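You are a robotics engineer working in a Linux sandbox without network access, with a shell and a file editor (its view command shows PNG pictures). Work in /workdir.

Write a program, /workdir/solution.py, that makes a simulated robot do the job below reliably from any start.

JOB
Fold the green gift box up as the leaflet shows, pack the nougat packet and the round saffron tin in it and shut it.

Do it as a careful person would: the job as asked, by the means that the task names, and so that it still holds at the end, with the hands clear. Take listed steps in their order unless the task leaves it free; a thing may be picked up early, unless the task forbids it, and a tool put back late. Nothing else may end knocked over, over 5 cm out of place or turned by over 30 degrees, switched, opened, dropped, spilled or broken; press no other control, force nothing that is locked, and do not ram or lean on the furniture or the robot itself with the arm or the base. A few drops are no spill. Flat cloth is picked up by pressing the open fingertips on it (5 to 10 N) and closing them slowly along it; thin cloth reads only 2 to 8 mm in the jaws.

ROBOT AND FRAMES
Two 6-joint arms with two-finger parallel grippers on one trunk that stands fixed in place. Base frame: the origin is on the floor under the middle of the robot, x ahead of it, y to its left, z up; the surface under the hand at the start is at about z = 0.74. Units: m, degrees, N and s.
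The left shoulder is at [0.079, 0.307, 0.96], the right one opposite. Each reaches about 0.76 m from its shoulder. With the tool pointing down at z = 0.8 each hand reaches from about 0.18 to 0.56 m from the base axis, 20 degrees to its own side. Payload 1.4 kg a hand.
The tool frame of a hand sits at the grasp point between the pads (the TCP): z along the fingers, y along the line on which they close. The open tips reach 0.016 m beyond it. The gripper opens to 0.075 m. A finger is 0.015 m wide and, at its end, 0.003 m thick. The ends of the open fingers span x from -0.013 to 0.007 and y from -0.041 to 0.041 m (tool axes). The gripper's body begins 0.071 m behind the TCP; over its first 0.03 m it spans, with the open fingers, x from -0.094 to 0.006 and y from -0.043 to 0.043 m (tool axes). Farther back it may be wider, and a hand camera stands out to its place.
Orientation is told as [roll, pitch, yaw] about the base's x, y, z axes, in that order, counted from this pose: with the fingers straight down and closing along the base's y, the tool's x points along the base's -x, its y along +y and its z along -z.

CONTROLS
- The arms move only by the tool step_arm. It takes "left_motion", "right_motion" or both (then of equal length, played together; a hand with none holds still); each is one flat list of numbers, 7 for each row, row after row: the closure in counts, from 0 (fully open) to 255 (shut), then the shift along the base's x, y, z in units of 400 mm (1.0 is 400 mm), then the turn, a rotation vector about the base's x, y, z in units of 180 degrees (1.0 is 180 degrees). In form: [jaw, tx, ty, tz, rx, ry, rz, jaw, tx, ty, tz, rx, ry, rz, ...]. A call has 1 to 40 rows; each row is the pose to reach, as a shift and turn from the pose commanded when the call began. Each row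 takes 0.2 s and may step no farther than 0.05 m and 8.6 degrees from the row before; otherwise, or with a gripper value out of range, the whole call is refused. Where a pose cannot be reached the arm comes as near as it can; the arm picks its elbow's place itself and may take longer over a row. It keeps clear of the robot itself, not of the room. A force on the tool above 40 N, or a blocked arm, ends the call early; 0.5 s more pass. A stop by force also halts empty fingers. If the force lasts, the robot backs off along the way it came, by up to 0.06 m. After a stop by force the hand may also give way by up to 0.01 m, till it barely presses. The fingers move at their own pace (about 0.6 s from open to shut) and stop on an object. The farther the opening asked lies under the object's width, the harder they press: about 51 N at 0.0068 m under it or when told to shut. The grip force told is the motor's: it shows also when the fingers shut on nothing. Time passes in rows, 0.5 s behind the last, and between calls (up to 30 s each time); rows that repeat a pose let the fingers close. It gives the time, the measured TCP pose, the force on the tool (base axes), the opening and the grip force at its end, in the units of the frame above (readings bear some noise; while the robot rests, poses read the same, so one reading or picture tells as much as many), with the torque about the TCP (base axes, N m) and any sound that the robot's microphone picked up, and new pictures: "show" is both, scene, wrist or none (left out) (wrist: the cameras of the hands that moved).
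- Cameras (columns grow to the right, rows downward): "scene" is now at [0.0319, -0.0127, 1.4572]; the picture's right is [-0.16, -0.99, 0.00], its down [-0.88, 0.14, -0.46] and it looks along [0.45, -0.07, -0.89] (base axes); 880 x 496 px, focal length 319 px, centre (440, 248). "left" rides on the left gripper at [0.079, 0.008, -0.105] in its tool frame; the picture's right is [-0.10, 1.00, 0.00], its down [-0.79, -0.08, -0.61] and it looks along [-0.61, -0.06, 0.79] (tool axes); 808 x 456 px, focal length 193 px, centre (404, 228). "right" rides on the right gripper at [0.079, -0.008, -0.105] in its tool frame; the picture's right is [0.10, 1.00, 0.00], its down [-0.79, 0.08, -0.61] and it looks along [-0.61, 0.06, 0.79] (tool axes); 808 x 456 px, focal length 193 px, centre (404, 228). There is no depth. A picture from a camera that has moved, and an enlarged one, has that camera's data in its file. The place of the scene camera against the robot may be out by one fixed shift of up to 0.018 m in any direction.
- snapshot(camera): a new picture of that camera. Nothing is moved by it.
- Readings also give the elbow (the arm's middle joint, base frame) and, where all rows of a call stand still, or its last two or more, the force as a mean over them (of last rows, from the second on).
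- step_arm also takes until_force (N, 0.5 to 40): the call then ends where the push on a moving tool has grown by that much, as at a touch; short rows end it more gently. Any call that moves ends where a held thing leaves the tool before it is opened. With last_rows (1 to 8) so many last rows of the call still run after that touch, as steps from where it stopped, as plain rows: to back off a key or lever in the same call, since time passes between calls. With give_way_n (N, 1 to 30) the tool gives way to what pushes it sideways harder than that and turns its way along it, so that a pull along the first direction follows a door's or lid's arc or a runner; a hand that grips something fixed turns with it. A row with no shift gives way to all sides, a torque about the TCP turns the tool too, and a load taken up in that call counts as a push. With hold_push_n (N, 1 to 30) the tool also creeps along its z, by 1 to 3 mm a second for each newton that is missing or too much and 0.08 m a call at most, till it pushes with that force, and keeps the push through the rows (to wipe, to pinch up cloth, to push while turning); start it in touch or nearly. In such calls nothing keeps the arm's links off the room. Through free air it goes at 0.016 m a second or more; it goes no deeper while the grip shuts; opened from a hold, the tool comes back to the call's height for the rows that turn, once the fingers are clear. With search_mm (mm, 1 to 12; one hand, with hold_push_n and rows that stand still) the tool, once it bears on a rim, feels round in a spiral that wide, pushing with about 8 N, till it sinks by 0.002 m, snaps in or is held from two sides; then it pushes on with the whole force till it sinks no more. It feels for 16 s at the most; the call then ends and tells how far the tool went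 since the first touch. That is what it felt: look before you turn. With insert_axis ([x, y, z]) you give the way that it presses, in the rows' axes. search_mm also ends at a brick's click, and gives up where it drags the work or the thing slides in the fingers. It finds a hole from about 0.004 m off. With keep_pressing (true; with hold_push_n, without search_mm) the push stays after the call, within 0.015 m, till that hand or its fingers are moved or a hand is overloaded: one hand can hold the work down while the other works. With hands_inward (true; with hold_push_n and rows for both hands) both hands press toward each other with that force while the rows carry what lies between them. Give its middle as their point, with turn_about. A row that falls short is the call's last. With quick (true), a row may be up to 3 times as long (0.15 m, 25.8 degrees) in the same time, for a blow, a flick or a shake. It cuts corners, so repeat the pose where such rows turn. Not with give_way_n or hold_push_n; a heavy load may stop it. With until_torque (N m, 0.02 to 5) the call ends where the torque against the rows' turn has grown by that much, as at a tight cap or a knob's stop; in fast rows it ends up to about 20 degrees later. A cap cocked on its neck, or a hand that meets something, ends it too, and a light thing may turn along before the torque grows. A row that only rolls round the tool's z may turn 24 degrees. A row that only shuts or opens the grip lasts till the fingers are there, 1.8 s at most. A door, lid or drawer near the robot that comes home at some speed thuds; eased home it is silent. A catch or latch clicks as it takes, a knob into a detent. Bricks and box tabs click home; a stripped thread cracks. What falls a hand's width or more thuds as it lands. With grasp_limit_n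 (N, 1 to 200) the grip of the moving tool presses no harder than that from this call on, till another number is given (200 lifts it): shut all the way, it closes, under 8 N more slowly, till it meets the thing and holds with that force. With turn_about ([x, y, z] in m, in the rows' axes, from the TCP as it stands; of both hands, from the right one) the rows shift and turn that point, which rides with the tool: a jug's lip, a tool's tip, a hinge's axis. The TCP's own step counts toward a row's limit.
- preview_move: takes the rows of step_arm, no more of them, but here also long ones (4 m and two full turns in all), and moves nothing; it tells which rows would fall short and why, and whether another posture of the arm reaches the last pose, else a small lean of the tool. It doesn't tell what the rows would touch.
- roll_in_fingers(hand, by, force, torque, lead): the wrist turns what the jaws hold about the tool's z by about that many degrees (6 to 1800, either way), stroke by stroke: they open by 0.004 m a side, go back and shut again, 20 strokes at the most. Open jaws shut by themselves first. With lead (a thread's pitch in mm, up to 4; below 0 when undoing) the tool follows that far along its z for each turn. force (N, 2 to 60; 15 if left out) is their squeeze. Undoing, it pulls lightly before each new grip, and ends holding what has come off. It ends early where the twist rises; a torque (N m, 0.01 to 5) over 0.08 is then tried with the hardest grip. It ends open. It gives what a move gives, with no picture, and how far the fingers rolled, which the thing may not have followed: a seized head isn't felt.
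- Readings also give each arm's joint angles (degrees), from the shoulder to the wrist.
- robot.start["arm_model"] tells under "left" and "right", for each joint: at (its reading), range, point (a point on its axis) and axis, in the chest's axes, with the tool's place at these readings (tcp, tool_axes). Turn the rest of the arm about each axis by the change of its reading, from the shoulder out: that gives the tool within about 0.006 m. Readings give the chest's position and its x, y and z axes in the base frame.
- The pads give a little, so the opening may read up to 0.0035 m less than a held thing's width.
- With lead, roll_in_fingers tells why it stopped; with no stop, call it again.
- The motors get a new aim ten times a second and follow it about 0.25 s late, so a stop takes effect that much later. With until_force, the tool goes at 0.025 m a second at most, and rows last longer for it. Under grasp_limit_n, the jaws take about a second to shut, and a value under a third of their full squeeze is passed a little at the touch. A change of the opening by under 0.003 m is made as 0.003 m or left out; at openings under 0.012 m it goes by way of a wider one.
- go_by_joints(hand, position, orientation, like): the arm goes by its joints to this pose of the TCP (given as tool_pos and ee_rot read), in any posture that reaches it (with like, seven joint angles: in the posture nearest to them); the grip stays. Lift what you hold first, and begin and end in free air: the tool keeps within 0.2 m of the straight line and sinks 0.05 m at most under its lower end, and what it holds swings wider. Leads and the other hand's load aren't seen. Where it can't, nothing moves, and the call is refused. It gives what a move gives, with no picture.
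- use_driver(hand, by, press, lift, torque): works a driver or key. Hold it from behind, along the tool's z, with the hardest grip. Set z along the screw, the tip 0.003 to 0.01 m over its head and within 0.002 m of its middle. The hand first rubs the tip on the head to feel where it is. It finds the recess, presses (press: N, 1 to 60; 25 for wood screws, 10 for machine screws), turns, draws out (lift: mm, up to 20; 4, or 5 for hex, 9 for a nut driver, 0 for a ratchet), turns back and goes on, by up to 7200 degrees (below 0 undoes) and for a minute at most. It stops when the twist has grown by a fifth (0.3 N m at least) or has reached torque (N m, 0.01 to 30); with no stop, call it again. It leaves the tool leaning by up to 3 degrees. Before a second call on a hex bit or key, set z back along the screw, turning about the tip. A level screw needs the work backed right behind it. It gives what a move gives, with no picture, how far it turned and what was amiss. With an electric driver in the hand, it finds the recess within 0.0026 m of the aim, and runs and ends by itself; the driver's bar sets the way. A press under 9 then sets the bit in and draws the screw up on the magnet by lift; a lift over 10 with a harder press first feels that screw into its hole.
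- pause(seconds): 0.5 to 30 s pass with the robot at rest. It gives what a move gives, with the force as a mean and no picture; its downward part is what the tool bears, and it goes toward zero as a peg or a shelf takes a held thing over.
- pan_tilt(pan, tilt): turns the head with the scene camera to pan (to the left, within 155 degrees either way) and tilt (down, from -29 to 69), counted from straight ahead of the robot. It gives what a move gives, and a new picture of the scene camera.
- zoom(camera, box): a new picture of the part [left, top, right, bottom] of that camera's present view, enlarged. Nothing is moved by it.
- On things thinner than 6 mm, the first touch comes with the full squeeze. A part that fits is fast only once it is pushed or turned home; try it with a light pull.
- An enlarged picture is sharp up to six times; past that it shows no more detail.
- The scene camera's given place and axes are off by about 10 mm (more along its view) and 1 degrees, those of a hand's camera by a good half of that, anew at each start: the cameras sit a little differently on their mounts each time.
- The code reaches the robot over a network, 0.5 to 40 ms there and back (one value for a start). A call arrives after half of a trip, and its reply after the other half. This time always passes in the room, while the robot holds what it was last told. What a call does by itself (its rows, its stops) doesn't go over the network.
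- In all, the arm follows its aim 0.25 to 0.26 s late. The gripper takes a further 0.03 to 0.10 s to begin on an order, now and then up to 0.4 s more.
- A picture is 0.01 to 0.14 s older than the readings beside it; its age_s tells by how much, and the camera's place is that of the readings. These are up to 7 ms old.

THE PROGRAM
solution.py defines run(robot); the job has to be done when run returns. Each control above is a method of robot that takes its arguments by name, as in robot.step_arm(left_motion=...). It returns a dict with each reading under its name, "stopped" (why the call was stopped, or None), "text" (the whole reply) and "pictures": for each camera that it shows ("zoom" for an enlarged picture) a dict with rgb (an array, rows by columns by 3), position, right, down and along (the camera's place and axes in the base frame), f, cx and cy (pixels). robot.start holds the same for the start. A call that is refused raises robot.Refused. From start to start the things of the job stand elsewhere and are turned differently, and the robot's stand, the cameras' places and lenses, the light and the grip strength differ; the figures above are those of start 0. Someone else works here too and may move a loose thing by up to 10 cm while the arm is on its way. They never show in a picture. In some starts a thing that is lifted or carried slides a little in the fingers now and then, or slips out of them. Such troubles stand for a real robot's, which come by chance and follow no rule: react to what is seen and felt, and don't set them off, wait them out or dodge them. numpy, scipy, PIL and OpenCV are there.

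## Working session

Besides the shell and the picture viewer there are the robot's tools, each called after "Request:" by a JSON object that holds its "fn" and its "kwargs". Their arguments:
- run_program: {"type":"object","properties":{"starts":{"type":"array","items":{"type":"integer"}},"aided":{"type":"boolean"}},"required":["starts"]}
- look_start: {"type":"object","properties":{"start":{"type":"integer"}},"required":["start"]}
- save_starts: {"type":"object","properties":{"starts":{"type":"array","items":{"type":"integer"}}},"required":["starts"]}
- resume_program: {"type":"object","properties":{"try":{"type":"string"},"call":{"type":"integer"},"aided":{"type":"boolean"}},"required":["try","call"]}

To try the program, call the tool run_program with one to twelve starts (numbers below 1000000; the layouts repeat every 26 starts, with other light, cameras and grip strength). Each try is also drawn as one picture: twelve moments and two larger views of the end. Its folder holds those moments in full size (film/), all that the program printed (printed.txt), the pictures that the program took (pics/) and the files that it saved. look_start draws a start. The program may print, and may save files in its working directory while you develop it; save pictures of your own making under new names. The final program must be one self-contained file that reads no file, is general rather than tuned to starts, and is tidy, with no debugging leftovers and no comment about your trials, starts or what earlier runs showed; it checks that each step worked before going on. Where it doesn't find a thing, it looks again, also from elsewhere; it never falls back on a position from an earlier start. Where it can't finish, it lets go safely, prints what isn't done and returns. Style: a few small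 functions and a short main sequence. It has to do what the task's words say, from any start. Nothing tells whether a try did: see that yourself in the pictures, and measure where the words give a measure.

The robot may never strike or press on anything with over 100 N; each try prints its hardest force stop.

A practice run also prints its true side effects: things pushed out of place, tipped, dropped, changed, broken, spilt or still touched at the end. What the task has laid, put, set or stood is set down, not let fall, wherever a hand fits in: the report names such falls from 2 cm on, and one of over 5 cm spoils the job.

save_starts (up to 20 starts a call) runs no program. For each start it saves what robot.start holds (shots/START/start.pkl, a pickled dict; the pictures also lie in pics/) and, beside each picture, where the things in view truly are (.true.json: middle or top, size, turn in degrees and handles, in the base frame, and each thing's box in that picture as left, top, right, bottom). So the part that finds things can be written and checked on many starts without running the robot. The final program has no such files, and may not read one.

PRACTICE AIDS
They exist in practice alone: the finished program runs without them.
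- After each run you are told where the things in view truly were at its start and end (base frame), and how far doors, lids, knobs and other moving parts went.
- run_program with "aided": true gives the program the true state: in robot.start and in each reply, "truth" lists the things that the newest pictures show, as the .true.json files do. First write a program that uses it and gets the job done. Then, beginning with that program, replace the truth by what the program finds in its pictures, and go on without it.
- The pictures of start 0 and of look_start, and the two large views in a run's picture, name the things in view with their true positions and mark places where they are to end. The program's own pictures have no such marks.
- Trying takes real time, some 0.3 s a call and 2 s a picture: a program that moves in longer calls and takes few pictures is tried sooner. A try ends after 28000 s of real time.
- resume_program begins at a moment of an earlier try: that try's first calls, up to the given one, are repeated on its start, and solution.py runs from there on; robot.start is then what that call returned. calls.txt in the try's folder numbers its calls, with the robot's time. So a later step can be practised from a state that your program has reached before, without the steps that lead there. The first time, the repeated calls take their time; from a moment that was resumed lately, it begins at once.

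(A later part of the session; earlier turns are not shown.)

```bash
cd /workdir && echo "## 4"; sed -n '/^== nougat/,$p' runs/132_start4/log.txt | head -12 | cut -c1-170; echo "## 10"; sed -n '/^== bendf/,$p' runs/132_start10/log.txt | head -75 | cut -c1-150; echo "## 31"; sed -n '/^== earsl/,/^== right/p' runs/132_start31/log.txt | cut -c1-170
```

```text
## 4
== nougat 383 1160s
S385 saf 1.45 (332,-260,762) 0 true-seen (-7,-2,3) -135.0 0
S387 saf 1.31 (323,-256,765) 0 true-seen (2,-6,0) -135.0 0
S388 saf 0.94 (325,-256,765) 0 true-seen (0,-6,0) -135.0 0
S389 saf 1.32 (322,-255,765) 0 true-seen (3,-7,0) -135.0 0
S390 saf 1.32 (325,-256,765) 0 true-seen (0,-6,0) -135.0 0
TROUBLE the hand has lost sight of the saffron tin ['pack_in:1268']
L395 withdraw n212 moved(0,0)0 box(3,-8,0)-2 | 
RETRY pack_in saffron tin
S397 saf 1.45 (332,-260,762) 0 true-seen (-7,-2,3) -135.0 0
S399 saf 1.30 (323,-256,765) 0 true-seen (2,-6,0) -135.0 0
S400 saf 0.90 (325,-256,765) 0 true-seen (0,-6,0) -135.0 0
## 10
== bendf 97 320s
L99 hold_down n308 moved(0,0)-0 box(2,5,0)1 | l(-5,0,0) w69 F15
L102 crease_front n239 moved(4,-1)2 FW=98 box(3,5,0)1 | l(-3,1,1) w69 F15 r(1,-4,1) w0 F8
T103 crease_front  box(3,5,0)1 | l(-3,1,1) w69 F15 r(1,-4,1) w0 F8
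T105 crease_front  FW=104 box(3,5,0)1 | l(-3,1,1) w69 F15 r(5,-6,0) w0 F4
T107 crease_front  box(15,4,0)8 | l(2,0,1) w69 F13 r(16,5,-4) w0 F7
T109 crease_front  FW=135 Rfe=-1 box(16,4,0)9 | l(2,0,2) w69 F14 r(18,5,-10) w0 F9
T111 crease_front  FW=143 Lfe=-17 Rfe=-18 box(16,4,0)9 | l(2,0,1) w69 F15 r(3,5,-6) w0 F15
T113 crease_front  FW=148 Lfe=-29 Rfe=-29 box(16,4,0)9 | l(2,0,1) w69 F14 r(2,5,-5) w0 F19
T115 crease_front  FW=155 Lfe=-59 Rfe=-59 box(16,4,0)9 | l(2,0,0) w69 F14 r(1,5,-7) w0 F24
T117 crease_front  Lfe=-62 Rfe=-62 box(16,4,0)9 | l(2,0,0) w69 F13 r(2,5,-8) w0 F25
L126 withdraw n327 moved(13,0)7 FW=91 Lfe=-32[-42] Rfe=-32[-42] box(3,5,1)1 | 
  measured 0 {'front': 92} [91.0]
== front 126 387s
L134 withdraw n325 moved(-1,-1)0 Lfe=-32[-42] Rfe=-32[-42] box(2,4,1)1 | 
L136 hold_down n261 moved(0,0)-0 Lfe=-32[-42] Rfe=-32[-42] box(3,5,0)1 | r(-7,3,1) w58 F18
  measured 1 {'back_ear': 0} [None]
T140 pry up Lbe=11 box(3,3,0)-0 | l(1,-6,-6) w70 F6 r(-9,5,0) w58 F18
T143 pry top Lbe=48 box(3,3,0)-0 | l(-3,-5,-11) w70 F3 r(-9,5,0) w58 F19
T146 get_under low Lbe=22 box(3,3,0)-0 | l(-2,0,-1) w44 F9 r(-9,5,0) w58 F18
L148 get_under n256 moved(0,-2)-1 Lbe=22[14] Rfe=-32[-42] box(3,5,0)1 | l(-3,0,-2) w44 F4 r(-9,4,0) w58 F19
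T150 get_under in 6.6 box(3,5,0)1 | l(-2,0,-3) w44 F4 r(-9,5,0) w58 F17
T153 bend_wall  Lbe=42 box(3,5,0)1 | l(0,-1,0) w2 F5 r(-9,5,0) w58 F18
T155 bend_wall  BW=47 box(1,5,0)2 | l(0,2,-1) w2 F3 r(-10,5,0) w58 F18
L167 withdraw n159 moved(10,0)1 Lbe=10 Lfe=-32[-42] Rfe=-32[-42] box(-9,5,13)0 tilt 12 | 
  measured 0 {'back': 0, 'lid': -5} [47.2, None]
  tipped 328 12
== bendb 167 487s
L169 hold_down n276 moved(0,0)-0 BW=12 FW=85[92] Lfe=-32[-42] Rfe=-32[-42] box(2,4,0)1 | l(-7,0,-3) w0 F17
T173 crease_back  BW=86 LID=12 Rwg=-4 box(2,4,0)1 | l(-7,0,-3) w0 F15 r(-2,0,-1) w2 F4
L176 crease_back n250 moved(-3,0)1 Lbe=1 Rfe=-32[-42] Rwg=-18 box(2,3,1)1 | l(-2,0,0) w0 F4 r(-6,1,-2) w2 F5
T178 crease_back  BW=136 Lbe=-2 box(2,3,0)1 | l(-2,-1,-1) w0 F4 r(-7,1,-3) w2 F3
T180 crease_back  BW=150 LID=-22 Lbe=-32 Rbe=-32 Rwg=-14 box(0,4,0)2 | l(2,-1,2) w0 F18 r(-3,0,2) w2 F1
T185 crease_back  BW=162 Lbe=-78 Rbe=-78 Rwg=-4 box(0,4,0)2 | l(-1,-1,-4) w0 F23 r(1,1,1) w60 F2
L195 withdraw n302 moved(-5,2)3 Lbe=-44 Lfe=-32[-42] Rbe=-44 Rfe=-32[-42] box(2,3,0)1 | 
  measured 0 {'back': 93, 'lid': -15} [162.4, -21.7]
== back 195 602s
L203 withdraw n301 moved(1,-3)-1 Lfe=-32[-42] Rfe=-32[-42] box(3,4,0)1 | 
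L205 hold_down n245 moved(0,0)-0 BW=94 FW=88 LID=-19 Lfe=-32[-42] Rfe=-32[-42] box(2,5,0)1 | r(-6,4,2) w47 F15
T209 fold_ear  BW=82 Lbe=159 box(2,4,0)1 | l(7,-2,3) w0 F4 r(-6,3,2) w47 F15
T215 fold_ear  FW=80 Lbe=82 Lfe=157 box(2,4,0)1 | l(-10,-2,0) w0 F2 r(-6,4,2) w47 F15
L225 withdraw n320 moved(0,0)-0 Lfe=82 Rfe=-32[-42] box(2,4,0)1 | 
  measured 0 {'front': 80} [79.6]
  measured 0 {'back': 81, 'lid': -20} [81.7, -19.0]
  measured 1 {'front_ear': 79} [82.2]
  measured 1 {'back_ear': 82} [82.3]
== earsl 225 693s
L227 hold_down n267 moved(0,0)0 Rfe=-32[-42] box(2,3,0)1 | l(-5,1,1) w47 F15
T231 fold_ear  BW=75 Rbe=160 box(2,3,0)1 | l(-6,2,1) w47 F13 r(7,-4,8) w0 F4
T237 fold_ear  Rbe=84 Rfe=142 box(2,3,0)1 | l(-7,2,1) w47 F13 r(4,-15,8) w0 F2
L247 withdraw n310 moved(-1,0)-0 Rfe=58[82] box(3,4,0)0 | 
  measured 0 {'front': 78} [79.6]
  measured 0 {'back': 72, 'lid': -15} [75.3, -19.0]
  measured -1 {'front_ear': 58} [58.1]
  measured -1 {'back_ear': 82} [83.5]
RETRY fold_ears -1
L249 hold_down n243 moved(0,0)0 box(3,3,0)0 | l(-6,1,1) w47 F16
T253 fold_ear  FW=69 Rfe=138 box(2,3,0)0 | l(-7,1,1) w47 F15 r(2,-14,6) w0 F3
L263 withdraw n308 moved(0,0)-0 Rfe=60[82] box(2,4,0)1 | 
  measured 0 {'front': 74} [69.1]
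  measured 0 {'back': 72, 'lid': -15} [75.3, -19.0]
  measured -1 {'front_ear': 61} [60.2]
  measured -1 {'back_ear': 91} [83.5]
RETRY fold_ears -1
L265 hold_down n249 moved(0,0)0 FW=74 Rbe=84[91] box(2,3,0)0 | l(-6,2,1) w47 F13
T269 fold_ear  FW=66 Rfe=134 box(2,3,0)0 | l(-6,2,1) w47 F13 r(2,-13,6) w0 F3
L279 withdraw n311 moved(0,0)-0 Rbe=84[91] Rfe=60[82] box(2,3,0)0 | 
  measured 0 {'front': 74} [66.3]
  measured 0 {'back': 72, 'lid': -15} [75.3, -19.0]
  measured -1 {'front_ear': 61} [60.3]
  measured -1 {'back_ear': 91} [83.5]
RETRY fold_ears -1
L281 hold_down n259 moved(0,0)0 FW=73 Rbe=84[91] box(2,3,0)0 | l(-7,2,1) w47 F15
T285 fold_ear  FW=63 Rfe=132 box(2,3,0)0 | l(-7,1,1) w47 F13 r(1,-13,6) w0 F3
L295 withdraw n310 moved(0,0)-0 Rbe=84[91] Rfe=60[82] box(2,4,0)0 | 
## 31
== earsl 261 798s
L263 hold_down n267 moved(0,0)0 box(5,-1,0)0 | l(-7,3,1) w47 F15
T267 fold_ear  BW=73 Rbe=159 box(5,-1,0)0 | l(-7,2,1) w47 F16 r(10,-2,8) w0 F4
T273 fold_ear  FW=79 Rbe=83 Rfe=142 box(5,-1,0)0 | l(-7,2,1) w47 F16 r(4,-13,9) w0 F3
L283 withdraw n300 moved(0,0)-0 Rfe=75[82] box(6,-1,0)0 | l(-3,2,-1) w47 F1
  measured 0 {'front': 80} [78.9]
  measured 0 {'back': 72, 'lid': -20} [73.1, -18.8]
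  measured -1 {'front_ear': 76} [74.9]
  measured -1 {'back_ear': 82} [82.8]
== earsr 283 879s
L285 hold_down n248 moved(0,0)0 box(5,-1,0)0 | l(-7,5,1) w46 F18
  measured -1 {'outer': 0, 'top': 0, 'inner': 0} [None, None, None]
T289 square  BW=92 Rbe=90 box(5,-1,0)0 | l(-7,5,0) w47 F17 r(2,-1,5) w3 F3
T296 square  BW=83 FW=92 Rbe=83 Rfe=90 box(4,-3,0)0 | l(-7,5,0) w46 F16 r(2,3,3) w4 F8
L301 make_side n239 moved(0,-1)1 FW=86 Rfe=75 box(5,-2,0)-1 | l(-7,5,0) w47 F17
T305 pry up Riw=5 Row=5 Rtp=5 box(5,-2,0)-1 | l(-7,5,1) w47 F17 r(-1,-3,2) w70 F5
T308 pry top Riw=-1 Row=0 Rtp=15 box(5,-2,0)-1 | l(-7,5,1) w47 F18 r(1,-21,5) w70 F2
T311 get_under low box(5,-2,0)-1 | l(-7,5,1) w47 F15 r(-5,6,-4) w0 F8
L313 get_under n237 moved(0,0)0 box(5,-2,0)-1 | l(-7,5,1) w47 F18 r(-5,5,-3) w0 F1
T315 get_under in 4.3 box(5,-2,0)-1 | l(-7,5,1) w47 F17 r(1,8,-2) w0 F5
T318 raise_side  FW=82 Rbe=89 Rfe=89 Riw=2 Row=88 box(5,-2,0)0 | l(-7,5,1) w47 F17 r(2,2,1) w0 F5
T321 roll_side  Riw=13 Rtp=58 box(5,-2,0)0 | l(-7,5,1) w47 F17 r(1,-8,8) w72 F1
T323 roll_side  Riw=48 Rtp=71 box(5,-2,0)0 | l(-7,5,1) w47 F16 r(3,-5,1) w48 F3
T325 roll_side  Riw=85 Rtp=77 box(5,-2,0)0 | l(-7,5,1) w47 F17 r(3,-1,4) w22 F5
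T328 roll_side  Riw=111 Rtp=69 box(6,-3,0)0 | l(-7,4,1) w47 F16 r(3,3,6) w10 F8
  !336 ['heard: click, click']
L342 withdraw n268 moved(2,-4)1 Rtp=78 box(5,-1,0)0 | l(-3,3,-3) w47 F1
== right 342 1073s
```

```bash
cd /workdir; wc -l src/*.py; cat src/g_lid.py
```

```text
  310 src/a_arm.py
   52 src/b_card.py
  124 src/c_see.py
  138 src/d_find.py
  451 src/e_fold.py
  130 src/f_goods.py
  125 src/g_lid.py
   59 src/h_main.py
 1389 total


UPRIGHT = 2
# The lean and yaw of each hand at the side of the upright lid.
AT_LID = {LEFT: (60, -90), RIGHT: (80, 90)}


def lid_grip(lid):
    return Pose(on('lid', {'back': 90, 'lid': lid}, 180, 64), ry(-max(lid, -6)) @ aim(58, 0, -90), 3, grip=True)


def wing_push(side, fold, lid=UPRIGHT, force=0):
    """The front finger on the wing's outer face, the other behind the lid."""
    (lean, yaw), angles = AT_LID[side], {'back': 90, 'lid': lid, 'wing': fold}
    spot, (rot, shift) = on('wing', angles, 168, 111, -2.5), placed('lid', angles)
    gap = max(0, (spot - shift) @ rot[:, 2] + np.interp(fold, [20, 70, 105, 140], [1, 18, 18, 1]))
    return Pose(spot, ry(-lid) @ aim(lean, 0, yaw), gap, -np.sign(yaw), placed('wing', angles)[0] @ [0, 0, force])


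def braced(rig, side, path, down):
    """The path of one hand, while the other stays put and takes up its sideways force and the twist from it."""
    holder = rig.at(-side)
    loads = [(pose.force * [-1, 1, 0], (pose.p * [1, -1, 1] - holder.p) * [1, 1, 0]) for pose in path]
    return {side: path, -side: [holder.but(force=force - [0, 0, down], torque=np.cross(lever, force)) for force, lever in loads]}


def flatten_wing(rig, side):
    """Fold a wing flat against the lid and pinch both."""
    start = wing_push(side, -20)
    rig.move({side: [start.back(60).but(axes=rz(10 * side) @ start.axes), start, wing_push(side, 0)]}, swing=True)
    for folds, force in (((0, 15, 30), 5), ((45, 60), 4.5), ((75, 90), 4.5), ((105, 120, 135), 4.5)):
        rig.move(braced(rig, side, [wing_push(side, fold, force=force) for fold in folds], 3), step=6)
        T(rig, side)  #D
    rig.move(braced(rig, side, [wing_push(side, 150).but(grip=True)], 3), hold=0, grasp_limit_n=200)
    rig.move({side: wing_push(side, 172).but(grip=True)}, hold=8)
    T(rig, side)  #D
    check_grip(rig, side, 3)
    rig.expect(side, wing=170)


def free_wing(rig, side, lid):
    rig.move({side: [wing_push(side, fold, lid) for fold in range(160, 80, -15)]}, step=6)
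    rig.move({side: rig.at(side).back(70)}, hold=0)
    rig.expect(side, wing=97)


def fold_wings(rig):
    """Fold both wings; the right hand keeps its wing and tips the lid forward."""
    stands = measure(rig, 0, lid=range(-30, 41, 2))
    take = lid_grip(stands).but(grip=False, gap=50)
    rig.move({LEFT: [take.back(78).but(by=[-6, 0, 0]), take]}, swing=True)
    pinch(rig, LEFT, 5)
    T(rig, LEFT)  #D
    rig.move({LEFT: [lid_grip(a) for a in np.linspace(stands, UPRIGHT, 4)]}, step=6, grasp_limit_n=12)
    rig.move({LEFT: rig.at(LEFT).but(force=[0, 0, -3])}, hold=3, grasp_limit_n=200)
    rig.expect(back=90, lid=UPRIGHT)
    look(rig)
    flatten_wing(rig, RIGHT)
    rig.move({RIGHT: rig.at(RIGHT).but(force=[0, 0, -3])})
    let_go(rig, LEFT, 40, 85)
    look(rig)
    flatten_wing(rig, LEFT)
    free_wing(rig, LEFT, UPRIGHT)
    park(rig, LEFT)
    rig.move({RIGHT: [wing_push(RIGHT, 172, a).but(grip=True, force=ry(-a) @ [0, 0, -3]) for a in (12, 20, 28, 35)]}, step=6)
    rig.expect(lid=35)
    look(rig)


def astride(lid, fold, slack=0, push=0, down=0):
    """Jaws astride the lid's front edge, the front tip on the tuck flap and the rear one on the lid."""
    angles = {'back': 90, 'lid': lid, 'tuck': fold}
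    pitch = max(0, lid + fold / 2 - 90)
    front, rear = on('tuck', angles, 260, 0, -1), on('lid', angles, 200, 0, -1)
    gap = max(10, (rear - front) @ ry(-lid)[:, 0] / cos(lid - pitch) - 2 + slack)
    return Pose(front, aim(22, pitch, 90), gap, -1, placed('tuck', angles)[0] @ [0, 0, push] - [0, 0, down])


def fold_tuck(rig):
    start = astride(35, -15)
    rig.move({LEFT: [start.but(by=[0, 0, 55]), start, astride(35, 0)]}, swing=True)
    for folds in ((0, 15, 30), (45, 60), (75, 90), (100, 108)):
        rig.move(braced(rig, LEFT, [astride(35, fold, 6, 8 - fold / 220) for fold in folds], 1), step=6)
        T(rig, LEFT)  #D
    rig.move(braced(rig, LEFT, [astride(35, 116, 0, 7), astride(35, 116, 0, 0, 2)], 1), step=6, hold=3)
    rig.expect(tuck=116)
    T(rig, LEFT)  #D


def on_lid(lid, gap, pitch, down):
    return Pose(on('lid', {'back': 90, 'lid': lid}, 194, 4, -1), aim(22, pitch, 90), gap, 1, [0, 0, -down])


def retake_tuck(rig, lid):
    start = astride(lid, 50, 15)
    rig.move({LEFT: [start.but(by=[0, 0, 55]), start]}, swing=True)
    rig.move({LEFT: [astride(lid, 75, 6), astride(lid, 100, 3), astride(lid, 116, down=2)]}, step=6, hold=3)


def shut_lid(rig):
    """Lower the lid with the tuck flap held in till it is behind the front wall, then press the lid home."""
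    if (0, 'tuck') not in rig.folds:
        shift(rig, *MIDDLE, 12)
        fold_wings(rig)
        fold_tuck(rig)
        free_wing(rig, RIGHT, 35)
    elif rig.folds[0, 'lid'] < 76:
        retake_tuck(rig, rig.folds[0, 'lid'])
    else:
        rig.move({LEFT: on_lid(76, 70, 12, 0).but(by=[0, 0, 20])}, swing=True)
    if rig.folds[0, 'lid'] < 76:
        rig.move({LEFT: [astride(lid, 116, down=lid / 19) for lid in (42, 50, 57, 64, 70) if lid > rig.folds[0, 'lid'] - 7]}, step=6)
        T(rig, LEFT)  #D
        rig.move({LEFT: [on_lid(71, 37, 22, 3), on_lid(71, 41, 8, 3), on_lid(72, 66, 8, 3)]}, step=6)
        T(rig, LEFT)  #D
    rig.move({LEFT: [on_lid(lid, 70, 12, force) for lid, force in ((83, 7), (90, 9), (90, 16))]}, step=6, hold=4)
    T(rig, LEFT)  #D
    rig.move({LEFT: [rig.at(LEFT).slack(), rig.at(LEFT).slack().but(by=[0, 0, 50])]}, step=5)
    rig.expect(lid=91, tuck=89)
    for side in NAME:
        rig.expect(side, wing=98)


def is_shut(rig):
    return measure(rig, 0, lid=range(-30, 97)) >= 88
```

```bash
cd /workdir; cat src/e_fold.py
```

```text
END = {'front': -1, 'back': 1}
ON_FLOOR = Pose([3, 36, 3], aim(35, 2, 90), 47)
# Where the box stands, and its yaw, once its right side is up.
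MIDDLE = (389, 92, 1)
# The way of a flat panel's edge as it is pried up: y, z and the panel's slope.
EAR_ARC = [(90 + 54 * cos(a), 54 * sin(a), a) for a in (0, 18, 28, 38, 48)]
FLAP_ARC = [(218.5, 0, 0), (215.5, 20, 5), (208, 36, 14), (199, 48, 22), (189, 57, 28)]
# By an ear's angle: how high it is pushed, and the hand's lean, pitch and yaw.
EAR_AIM = {'front': [(-60, 36, 0, 12, 90), (-30, 36, 10, 20, 90), (0, 36, 30, 20, 90), (35, 30, 40, 22, 70), (70, 25, 45, 20, 60),
                     (100, 23, 45, 15, 65), (115, 23, 40, 10, 65), (130, 23, 35, 0, 65), (142, 23, 25, 0, 65), (155, 23, 25, -10, 85)],
           'back': [(0, 18, 50, 8, 0), (35, 20, 50, 15, 0), (70, 22, 42, 28, 25), (100, 22, 40, 30, 35), (120, 22, 40, 28, 55),
                    (155, 22, 38, 28, 60)]}
# Rolling a side wall: the outer wall's angle, that of the two creases above it, the hand's lean, its opening and its force in y and z.
ROLL = [(36, 12, 60, 0, 0, 0), (50, 11, 60, 14, -0.8, 0.5), (65, 16, 60, 36, -1.3, 0.3), (80, 22, 55, 58, -2, 0), (90, 30, 45, 72, -2, -1),
        (90, 38, 36, 72, -2, -2), (90, 45, 28, 68, -2, -2.5), (90, 53, 20, 60, -1.5, -3), (90, 62, 12, 48, -1, -3.5),
        (90, 72, 5, 33, -1, -3), (90, 82, 0, 24, 0, -2)]


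def keyed(x, table):
    table = np.array(table, float)
    return [np.interp(x, table[:, 0], column) for column in table.T[1:]]


def press(rig, side, pose, force):
    path = [pose.but(by=by) for by in ([-6, 0, 78], [0, 0, 45], [0, 0, 12], [0, 0, -2])]
    rig.move({side: path + [pose.but(force=[0, 0, -force])]}, swing=True)
    rig.expect(floor=0)


def hold_down(rig, side, pose, force):
    before = rig.origin
    press(rig, side, pose, force)
    look(rig)
    if np.linalg.norm(rig.origin - before) > 10:
        raise Failed('the box has moved')


def check_grip(rig, side, least=1):
    if rig.width(side) < least:
        raise Failed('the %s hand has no hold of the card' % NAME[side])


def check_place(rig, side):
    if np.linalg.norm(rig.tip(side) - rig.at(side).p) > 22:
        raise Failed('the %s hand is held up by the card' % NAME[side])


def pinch(rig, side, force):
    rig.move({side: rig.at(side).but(grip=True, gap=3)}, hold=5, grasp_limit_n=force)
    check_grip(rig, side)


def let_go(rig, side, gap, back):
    rig.move({side: rig.at(side).slack().but(grip=False, gap=gap)}, hold=3)
    rig.move({side: rig.at(side).back(back)}, hold=0, grasp_limit_n=200)


def withdraw(rig):
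    """Let go, with the hand that presses hardest last, park both hands and look at the box."""
    for side in sorted(NAME, key=lambda s: -rig.at(s).force[2]):
        pose = rig.at(side)
        if pose.p[2] < 160:
            with contextlib.suppress(Failed):
                let_go(rig, side, min(75, rig.width(side) + 28) if pose.grip else pose.gap, 70)
            with contextlib.suppress(Failed):
                rig.move({side: rig.at(side).but(by=[0, 10, 40])}, hold=0)
    park(rig, LEFT, RIGHT)
    look(rig)


def stands_at(rig, x, y, yaw, within):
    return np.linalg.norm(rig.origin[:2] - [x, y]) < within and abs(rig.yaw - yaw) < within / 3.5


def slide(rig, x, y, yaw, within):
    """Draw the flat blank over the table with the fingertips on its side flaps."""
    goal, holds = np.array([x, y, TABLE]), [Pose([0, 180, 3], aim(lean, 1, 90), 40) for lean in (20, 32, 8)]
    for _ in range(5):
        if stands_at(rig, x, y, yaw, within):
            break
        for side in NAME:
            way = (goal - rig.origin) @ rig.frame(side)
            press(rig, side, rig.choose(lambda p: {side: [p, p.but(by=way), p.but(by=[-6, 0, 78])]}, holds), 10)
        marks = {side: rig.tip(side) for side in NAME}
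        rig.set_box(goal, yaw)
        ways = {side: (marks[side] - rig.tip(side)) * [1, 1, 0] for side in NAME}
        along = {side: way / np.linalg.norm(way) for side, way in ways.items()}
        for _ in range(8):
            rig.move({s: rig.at(s).but(by=ways[s], force=4 * along[s] + [0, 0, -10]) for s in NAME}, step=10)
            ways = {s: along[s] * max(0, (marks[s] - rig.tip(s)) @ along[s] + 4) for s in NAME}
            LOG('  miss', *[I(marks[s] - rig.tip(s)) for s in NAME])  #D
            if np.abs([*ways.values()]).max() < 2:
                break
        rests = {side: rig.at(side).but(p=[*rig.tip(side)[:2], 3], force=[0, 0, -8]) for side in NAME}
        rig.move({side: [rest, rest.slack(), rest.slack().but(by=[0, 0, 70])] for side, rest in rests.items()}, hold=0)
        park(rig, LEFT, RIGHT)
        look(rig)


def shift(rig, x, y, yaw, within=7):
    """Bring the box to a place by its front wall."""
    take = Pose([-56.5, 35, 42], aim(8, 0, 90), 45).turned(ry(rig.folds[0, 'floor']), about=[56.5, 0, 0])
    for _ in range(3):
        if stands_at(rig, x, y, yaw, within):
            break
        rig.move({LEFT: [take.back(55), take]}, swing=True)
        pinch(rig, LEFT, 7)
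        held = rig.at(LEFT)
        rig.set_box([x, y, TABLE], yaw)
        rig.move({LEFT: held}, hold=2, grasp_limit_n=25)
        withdraw(rig)


def draw_near(rig, yaw):
    """Bring the box where both hands reach its back wall."""
    shift(rig, 408 - rig.berth[1] / 5, rig.berth[1], yaw)


def pry(rig, side, x, arc, axes, push):
    """Lift a flat panel's edge by a finger's friction till its crease keeps a bend."""
    y = arc[0][0]
    edge = Pose([x, y + 1, 5 * abs(axes[2, 0])], axes, 70, 1)
    beside = edge.but(by=[0, 9, 0])
    above = [beside.but(by=[0, 0, 30]), beside.but(by=[0, 0, 8])]
    rising = [edge.but(by=[0, at - y, z], force=rx(slope) @ [0, -push, 0]) for at, z, slope in arc]
    rig.move({side: above}, swing=True, hold=0)
    for down in (2.5, 4, 3, 5):
        rig.move({side: [beside.but(by=[0, 0, -3]), beside.but(force=[0, 0, -down]), edge.but(force=[0, -2.5, -down]),
                         edge.but(force=[0, -push, -down])]}, step=4)
        rig.move({side: rising[:2]}, step=6)
        T(rig, side, tag='up')  #D
        if rig.tip(side)[1] > rising[1].p[1] - 15:
            break
        rig.move({side: above}, hold=0)
    else:
        raise Failed('the finger keeps slipping off the edge')
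    rig.move({side: rising[2:]}, step=6)
    sag = np.clip(rising[-1].p[2] - rig.tip(side)[2] - 4, 0, 12)
    rig.move({side: rising[-1].but(by=[0, 0, sag])}, step=6)
    T(rig, side, tag='top')  #D
    rig.move({side: [rig.at(side).slack(), edge.but(p=[x, y + 18, 33])]}, hold=0)


def get_under(rig, side, x, y, gap):
    """Feel for the table beside a bent panel's edge, and slide a finger in just clear of it."""
    low = Pose([x, y + 14, 3], aim(44, 10), gap, 1)
    rig.move({side: [low.but(by=[0, 4, 22], gap=70), low.but(by=[0, 4, 8]), low.but(force=[0, 0, -4])]}, swing=True)
    T(rig, side, tag='low')  #D
    z = np.clip(rig.tip(side)[2] + 5, 1, 10)
    rig.move({side: low.but(p=[x, y + 14, z])}, step=3)
    look(rig)
    rig.move({side: low.but(p=[x, y - 15, z + 2])}, step=6, hold=0)
    T(rig, side, tag='in %.1f' % z)  #D


def ear_grip(wall, angle, ear=42):
    angles = {wall: angle, wall + ' ear': ear}
    return Pose(on(wall + ' ear', angles, END[wall] * 87, 123), placed(wall, angles)[0] @ aim(90 - ear, 7 - 7 * END[wall]), 3, grip=True)


def bend_wall(rig, wall):
    """Break a wall's crease by lifting one of its ears, and press that ear flat again."""
    side = END[wall]
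    if wall == 'front':
        slide(rig, *rig.berth, 1.5, 11)
    else:
        draw_near(rig, -2)
    hold_down(rig, -side, Pose([5 + 5 * side, 50, 3], aim(28, 2, 90), 58), 20)
    if measure(rig, side, **{wall + '_ear': range(0, 46, 3)}) < 15:
        pry(rig, side, END[wall] * 82, EAR_ARC, aim(7, 8), 8)
        rig.expect(side, **{wall + '_ear': 14})
    get_under(rig, side, END[wall] * 82, EAR_ARC[0][0], 44)
    rig.move({side: [rig.at(side).but(p=[END[wall] * 86, 125, 19]), ear_grip(wall, 0).but(gap=14, grip=False)]}, step=6)
    pinch(rig, side, 30)
    T(rig, side)  #D
    rig.move({side: [ear_grip(wall, a) for a in range(6, 49, 6)]})
    T(rig, side)  #D
    rig.move({side: [ear_grip(wall, a) for a in range(42, 20, -6)]})
    let_go(rig, side, 30, 50)
    flat = Pose([END[wall] * 68, 133, 3], aim(25, 10))
    rig.move({side: [flat.but(by=[0, 0, 45]), flat.but(force=[0, 0, -2]), flat.but(by=[0, 10, 60])]}, step=8)
    rig.expect(side, **{wall + '_ear': 10})
    rig.expect(**{wall: 14})


def wall_angle(rig, wall):
    if wall == 'front':
        return measure(rig, 0, front=range(0, 111, 2))
    lid_is_creased = rig.folds.get((0, 'lid'), 0) < -12
    if measure(rig, 0, back=range(0, 106, 3), lid=range(-25, -14 if lid_is_creased else 16, 5)) < 25:
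        # The lid's weight tips the box till a back wall that is bent so little lies on the table.
        guesses = [{**rig.folds, (0, 'floor'): a, (0, 'back'): a, (0, 'lid'): 0} for a in range(0, 22, 3)]
        (_, origin, yaw), rig.folds = max(((fit_box(rig.view, rig.origin, rig.yaw, g), g) for g in guesses), key=lambda fit: fit[0][0])
        rig.set_box(origin, yaw)
        LOG('  tipped', _, rig.folds[0, 'floor'])  #D
    return rig.folds[0, 'back']


def is_bent(rig, wall):
    return wall_angle(rig, wall) > 7


def is_upright(rig, wall):
    return wall_angle(rig, wall) > 86


def crease_wall(rig, wall):
    {'front': crease_front, 'back': crease_back}[wall](rig, RIGHT)


def wing_grip(angle, lid=0):
    wing = np.interp(angle + lid, [0, 21, 50, 70, 90, 110, 130, 170], [35, 25, 18, 8, 0, -8, -15, -22])
    angles = {'back': angle, 'lid': lid, 'wing': wing}
    return Pose(on('wing', angles, 184, 112), placed('lid', angles)[0] @ aim(90 - wing, -3), 3, grip=True)


def back_push(angle, force):
    along = ry(-np.interp(angle, [130, 160], [155, 172]))
    return Pose(on('back', {'back': angle}, 106, 25, -0.5), aim(15, -20, 90), force=along @ [0, 0, force])


def crease_back(rig, side):
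    """One hand swings the lid and the back wall over by a wing; the other presses the crease so that the wall stands."""
    draw_near(rig, -2)
    hold_down(rig, -side, Pose([-8, 40, 3], aim(0, 20, 90)), 20)
    stands, under = max(21, rig.folds[0, 'back']), wing_grip(18).but(grip=False, gap=70, tip=1, p=[180, 110, 12])
    take = wing_grip(stands).but(grip=False, gap=40 if stands < 30 else 70)
    approach = [under.but(by=[0, 45, 30]), under.but(by=[0, 40, 0]), under] if stands < 30 else [take.back(60)]
    rig.move({side: approach + [take]}, swing=True)
    pinch(rig, side, 200)
    rig.move({side: [wing_grip(a, (a - 20) / 5).but(force=ry(-a) @ [0, 0, a / 60]) for a in range(25, 81, 5) if a > stands]
              + [wing_grip(88, 10).but(force=[-1, 0, -3.5])]})
    check_grip(rig, side)
    rig.expect(back=86, lid=12)
    T(rig, side)  #D
    holder = rig.at(-side).slack()
    rig.move({-side: [holder.but(by=by) for by in ([0, 0, 0], [0, 0, 12], [-4, 70, 14], [-15, 150, 20])]
              + [Pose([-20, 225, 45], aim(12, 20, 90)), Pose([50, 200, 80], aim(15, -10, 90))]}, hold=0)
    rig.move({side: [wing_grip(a, 14).but(force=[0, 0, -3.5]) for a in range(97, 133, 5)]})
    rig.expect(back=134, lid=10)
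    rig.expect(side, wing=-18)
    rig.expect(-side, back_ear=0)
    look(rig)
    rig.move({-side: back_push(125, 0).but(by=[0, 0, 35])})
    T(rig, side)  #D
    steps = [(130, 0, 132, 14, -3), (138, 5, 138, 8, -2), (145, 10, 144, 0, 0), (150, 16, 148, -15, 0), (152, 20, 150, -35, 0),
             (154, 20, 150, -58, 0), (156, 20, 153, -25, 0)]
    rig.move({-side: [back_push(a, f) for a, f, *_ in steps],
              side: [wing_grip(a, lid).but(force=[0, 0, f]) for *_, a, lid, f in steps]}, step=6)
    T(rig, side)  #D
    let_go(rig, side, 60, 25)
    rig.move({side: Pose([10, 190, 120], aim(65), 60)}, swing=True, hold=0)
    rig.move({-side: back_push(160, 24)}, hold=15)
    T(rig, side)  #D
    easing = [back_push(a, f) for a, f in ((150, 12), (140, 6), (125, 3), (110, 0), (95, 0))]
    rig.move({-side: easing + [Pose([108, 30, 66], aim(20, -6, 90))]}, step=6, hold=0)
    rig.move({-side: Pose([110, 200, 80], aim(15, 0, 90))}, hold=0)
    rig.expect(back=93, lid=-18)
    rig.expect(side, back_ear=-40, wing=-4)
    rig.expect(-side, back_ear=-40)


def front_edge(angle):
    """A finger hooked on the front wall's raised edge."""
    deep, lean, pitch, push, raising = keyed(angle, [(15, 9, 28, 20, 4, 1), (30, 10, 30, 24, 4.5, 2), (50, 13, 34, 26, 3.5, 2)])
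    axes = aim(lean, pitch, 90)
    return Pose(on('front', {'front': angle}, -116, 30, -1) + deep * axes[:, 2], axes, force=[push, 0, raising])


def front_push(angle, force):
    x, pitch, slant = keyed(angle, [(50, -106, 28, 0), (90, -99, 8, 12), (105, -98, 3, 16), (120, -98, -2, 14), (135, -103, -3, 0),
                                    (147, -106, -2, -6), (160, -106, -1, -3)])
    return behind('front', {'front': angle}, x, 42, aim(38, pitch, 90)).but(force=ry(angle + slant) @ [0, 0, force])


def crease_front(rig, side):
    """Push the front wall far over, with a growing force that stays square to it, so that it springs back upright."""
    slide(rig, *rig.berth, 1.5, 16)
    hold_down(rig, -side, Pose([50, 25, 3], aim(33, 0, 90), 70), 18)
    stands = rig.folds[0, 'front']
    path = [front_edge(a) for a in (15, 30, 42) if stands < 35] + [front_push(a, a / 22) for a in range(55, 106, 10) if a > stands - 20]
    start = path[0].slack().but(by=[-12, 0, 0])
    rig.move({side: [start.but(by=[-5, 15, 50]), start]}, swing=True)
    rig.move({side: path}, step=6)
    rig.expect(front=max(100, stands))
    look(rig)
    for force in range(7, 26, 3):
        T(rig, side)  #D
        x, _, z = rig.tip(side)
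        rig.move({side: front_push(min(160, 96 + np.degrees(np.arctan2(x + 56.5, z))), force)}, step=7, hold=force // 4)
    T(rig, side)  #D
    easing = [front_push(a, max(0, a - 95) / 7) for a in range(150, 84, -13)]
    rig.move({side: easing + [easing[-1].but(by=[-12, 0, 0])]}, step=6)
    rig.expect(front=93)
    for s in NAME:
        rig.expect(s, front_ear=-42)


def ear_push(wall, ear, force):
    angles = {wall: 92 + np.interp(ear, [0, 40, 90, 150], [0, 4, 0, -8]), wall + ' ear': ear}
    height, *slant = keyed(ear, EAR_AIM[wall])
    spot = behind(wall + ' ear', angles, END[wall] * (56.5 + height), 129, aim(*slant))
    return spot.but(force=placed(wall + ' ear', angles)[0] @ [0, 0, force])


def fold_ear(rig, side, wall):
    """Sweep an ear far in, so that it springs back to about square."""
    if wall == 'back':
        path = [Pose([108, 112, 15], aim(50, 3)), Pose([85, 122, 16], aim(50, 5))]
    else:
        path = [ear_push(wall, e, max(0, 0.4 + e / 100)) for e in range(-60, 0, 15)]
    path += [ear_push(wall, e, 0.4 + e / 100) for e in range(0, 151, 15)]
    rig.move({side: Pose([0, 220, 100], aim(45, 10, 20))}, swing=True, hold=0)
    rig.move({side: [path[0].back(65), path[0]]}, swing=True)
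    rig.expect(side, **{wall + '_ear': 82})
    rig.move({side: path[1:]}, step=8, hold=2)
    T(rig, side)  #D
    rig.move({side: [ear_push(wall, e, max(0, e - 90) / 60) for e in (135, 120, 100, 80, 65)]}, step=10, hold=0)
    rig.move({side: rig.at(side).back(70)}, hold=0)
    rig.expect(**{wall: 80})


def fold_ears(rig, side):
    draw_near(rig, 1.5)
    hold_down(rig, -side, ON_FLOOR, 16)
    for wall in ('back', 'front'):
        if rig.folds.get((side, wall + ' ear'), 0) < 65:
            fold_ear(rig, side, wall)


def ears_are_in(rig, side):
    for wall in END:
        wall_angle(rig, wall)
    return min([measure(rig, side, **{wall + '_ear': range(-50, 101, 3)}) for wall in END]) >= 65


def ear_top(wall, angle):
    pitch = {'front': 8, 'back': 32}[wall] + END[wall] * (angle - 85)
    return Pose(on(wall + ' ear', {wall: angle, wall + ' ear': 88}, END[wall] * 84, 122), aim(4 - 4 * END[wall], pitch), 3, grip=True)


def square(rig, side, wall):
    """Set a wall upright by its folded ear."""
    take = ear_top(wall, 76).but(grip=False, gap=34, by=[0, 3, 0])
    rig.move({side: [take.back(55), take]}, swing=True)
    pinch(rig, side, 10)
    rig.move({side: [ear_top(wall, 85), ear_top(wall, 92), ear_top(wall, 97).but(force=[-END[wall] * 2, 0, -2])]}, step=4, hold=3)
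    T(rig, side)  #D
    rig.move({side: ear_top(wall, 90)}, hold=0)
    let_go(rig, side, 30, 55)
    rig.expect(**{wall: 86})


def under_outer(angle, force):
    return Pose(on('outer', {'outer': angle}, -3, 145, -2), aim(54, 14), force=rx(angle) @ [0, 0, force])


def over_inner(outer, curl, lean, gap, push, down):
    tip = on('inner', {'outer': outer, 'top': curl, 'inner': curl}, -6, 197, -1)
    return Pose(tip, aim(lean, np.interp(lean, [30, 60], [28, 16])), gap, -1, [0, push, down])


def side_angles(rig, side):
    """How a side flap stands in the last look: the outer wall's angle, and the mean of the two creases above it."""
    outer = measure(rig, side, outer=range(0, 91, 5), top=range(0, 91, 15), inner=range(0, 91, 30))
    return ROLL[-1][:2] if outer > 75 else (outer, (rig.folds[side, 'top'] + rig.folds[side, 'inner']) / 2)


def raise_side(rig, side, flat):
    """Get a finger under a side flap, push its outer wall upright, and slide the finger out to the inner wall."""
    if flat:
        rig.clicks = 0
        pry(rig, side, 0, FLAP_ARC, aim(15, 15), 7)
        rig.expect(side, top=14)
    get_under(rig, side, 0, FLAP_ARC[0][0], 0)
    rig.move({side: [Pose([-3, 192, 24], aim(50, 12)), Pose([-3, 165, 17], aim(52, 14)), under_outer(16, 0)]}, step=7)
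    rig.move({side: [under_outer(a, f) for a, f in ((25, 2), (35, 3), (50, 3), (65, 2), (80, 2), (90, 2))]}, step=5)
    T(rig, side)  #D
    rig.move({side: [under_outer(a, 0) for a in (70, 50, 38)] + [over_inner(*ROLL[0])]}, step=8)


def retake_side(rig, side, outer, curl):
    """Take a side flap that is already curled between the fingers, and push it upright."""
    lean, gap = keyed(curl, [step[1:4] for step in ROLL[3:]])
    take = over_inner(outer, curl, min(60, lean + 90 - outer), min(gap, 42) + 14, 0, 0).but(by=[0, 2, 4])
    rig.move({side: [take.back(75), take]}, swing=True)
    T(rig, side)  #D
    rig.move({side: over_inner(90, curl, lean, min(gap, 42), -5, -1).but(by=[0, 6, 0])}, step=5, hold=3)
    T(rig, side)  #D


def roll_side(rig, side, curl):
    """Roll the inner wall on over the ears, ending with both layers of the side wall in the jaws."""
    rig.expect(side, outer=90, top=80, inner=100, front_ear=90, back_ear=90)
    for steps in (ROLL[1:6], ROLL[6:9], ROLL[9:]):
        if steps[-1][1] > curl:
            rig.move({side: [over_inner(*step) for step in steps if step[1] > curl]}, step=7)
        T(rig, side)  #D
        check_place(rig, side)
    seated = Pose([-6, 85.5, 14], aim(-4, 26), 17, -1, [0, 6, 0])
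    rig.move({side: [Pose([-6, 74, 17], aim(0, 26), 24, -1, [0, 1, -1]), Pose([-6, 80, 14], aim(-3, 26), 21, -1, [0, 4, 0]), seated]},
             step=4, hold=2)
    for squeeze, down in ((22, 2), (35, -2), (50, -2)):
        rig.move({side: seated.but(gap=10, force=[0, 2, -down], grip=True)}, hold=6, grasp_limit_n=squeeze)
        T(rig, side)  #D
        if rig.width(side) < 16:
            break
    check_place(rig, side)
    if not 6 < rig.width(side) < 26:
        raise Failed('the jaws are not shut on the side wall')


def click_side(rig, side):
    """Tip the gripped wall till its tabs click into the floor."""
    rig.move({side: rig.at(side).but(force=[0, 0, -3])}, grasp_limit_n=22)
    rig.move({-side: [rig.at(-side).slack(), rig.at(-side).back(95)]}, hold=0)
    rig.move({side: rig.at(side).but(force=[0, 0, -10])})
    park(rig, -side)
    for lean in (-10, -17, 0, -12, -19, 4, -12):
        if not has_clicked(rig, side):
            rig.move({side: rig.at(side).but(axes=aim(lean, 26), gap=10 - 0.4 * lean, force=[0, 0, -14])}, step=4, hold=2)
    rig.move({side: rig.at(side).but(axes=aim(0, 26), gap=10, force=[0, 0, -2])}, step=4, hold=0)


def make_side(rig, side):
    if side == RIGHT:
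        draw_near(rig, 1.5)
    else:
        shift(rig, *MIDDLE)
    hold_down(rig, -side, ON_FLOOR, 17)
    outer, curl = side_angles(rig, side)
    flat = outer + curl < 5
    if flat and side == RIGHT:
        square(rig, side, 'back')
        square(rig, side, 'front')
        park(rig, side)
        look(rig)
    if curl < 20:
        raise_side(rig, side, flat)
        roll_side(rig, side, 0)
    else:
        retake_side(rig, side, outer, curl)
        roll_side(rig, side, curl)
    click_side(rig, side)
    rig.expect(front=89, back=89)


def has_clicked(rig, side):
    return rig.clicks >= 2 and rig.folds.get((side, 'outer')) == 90
```

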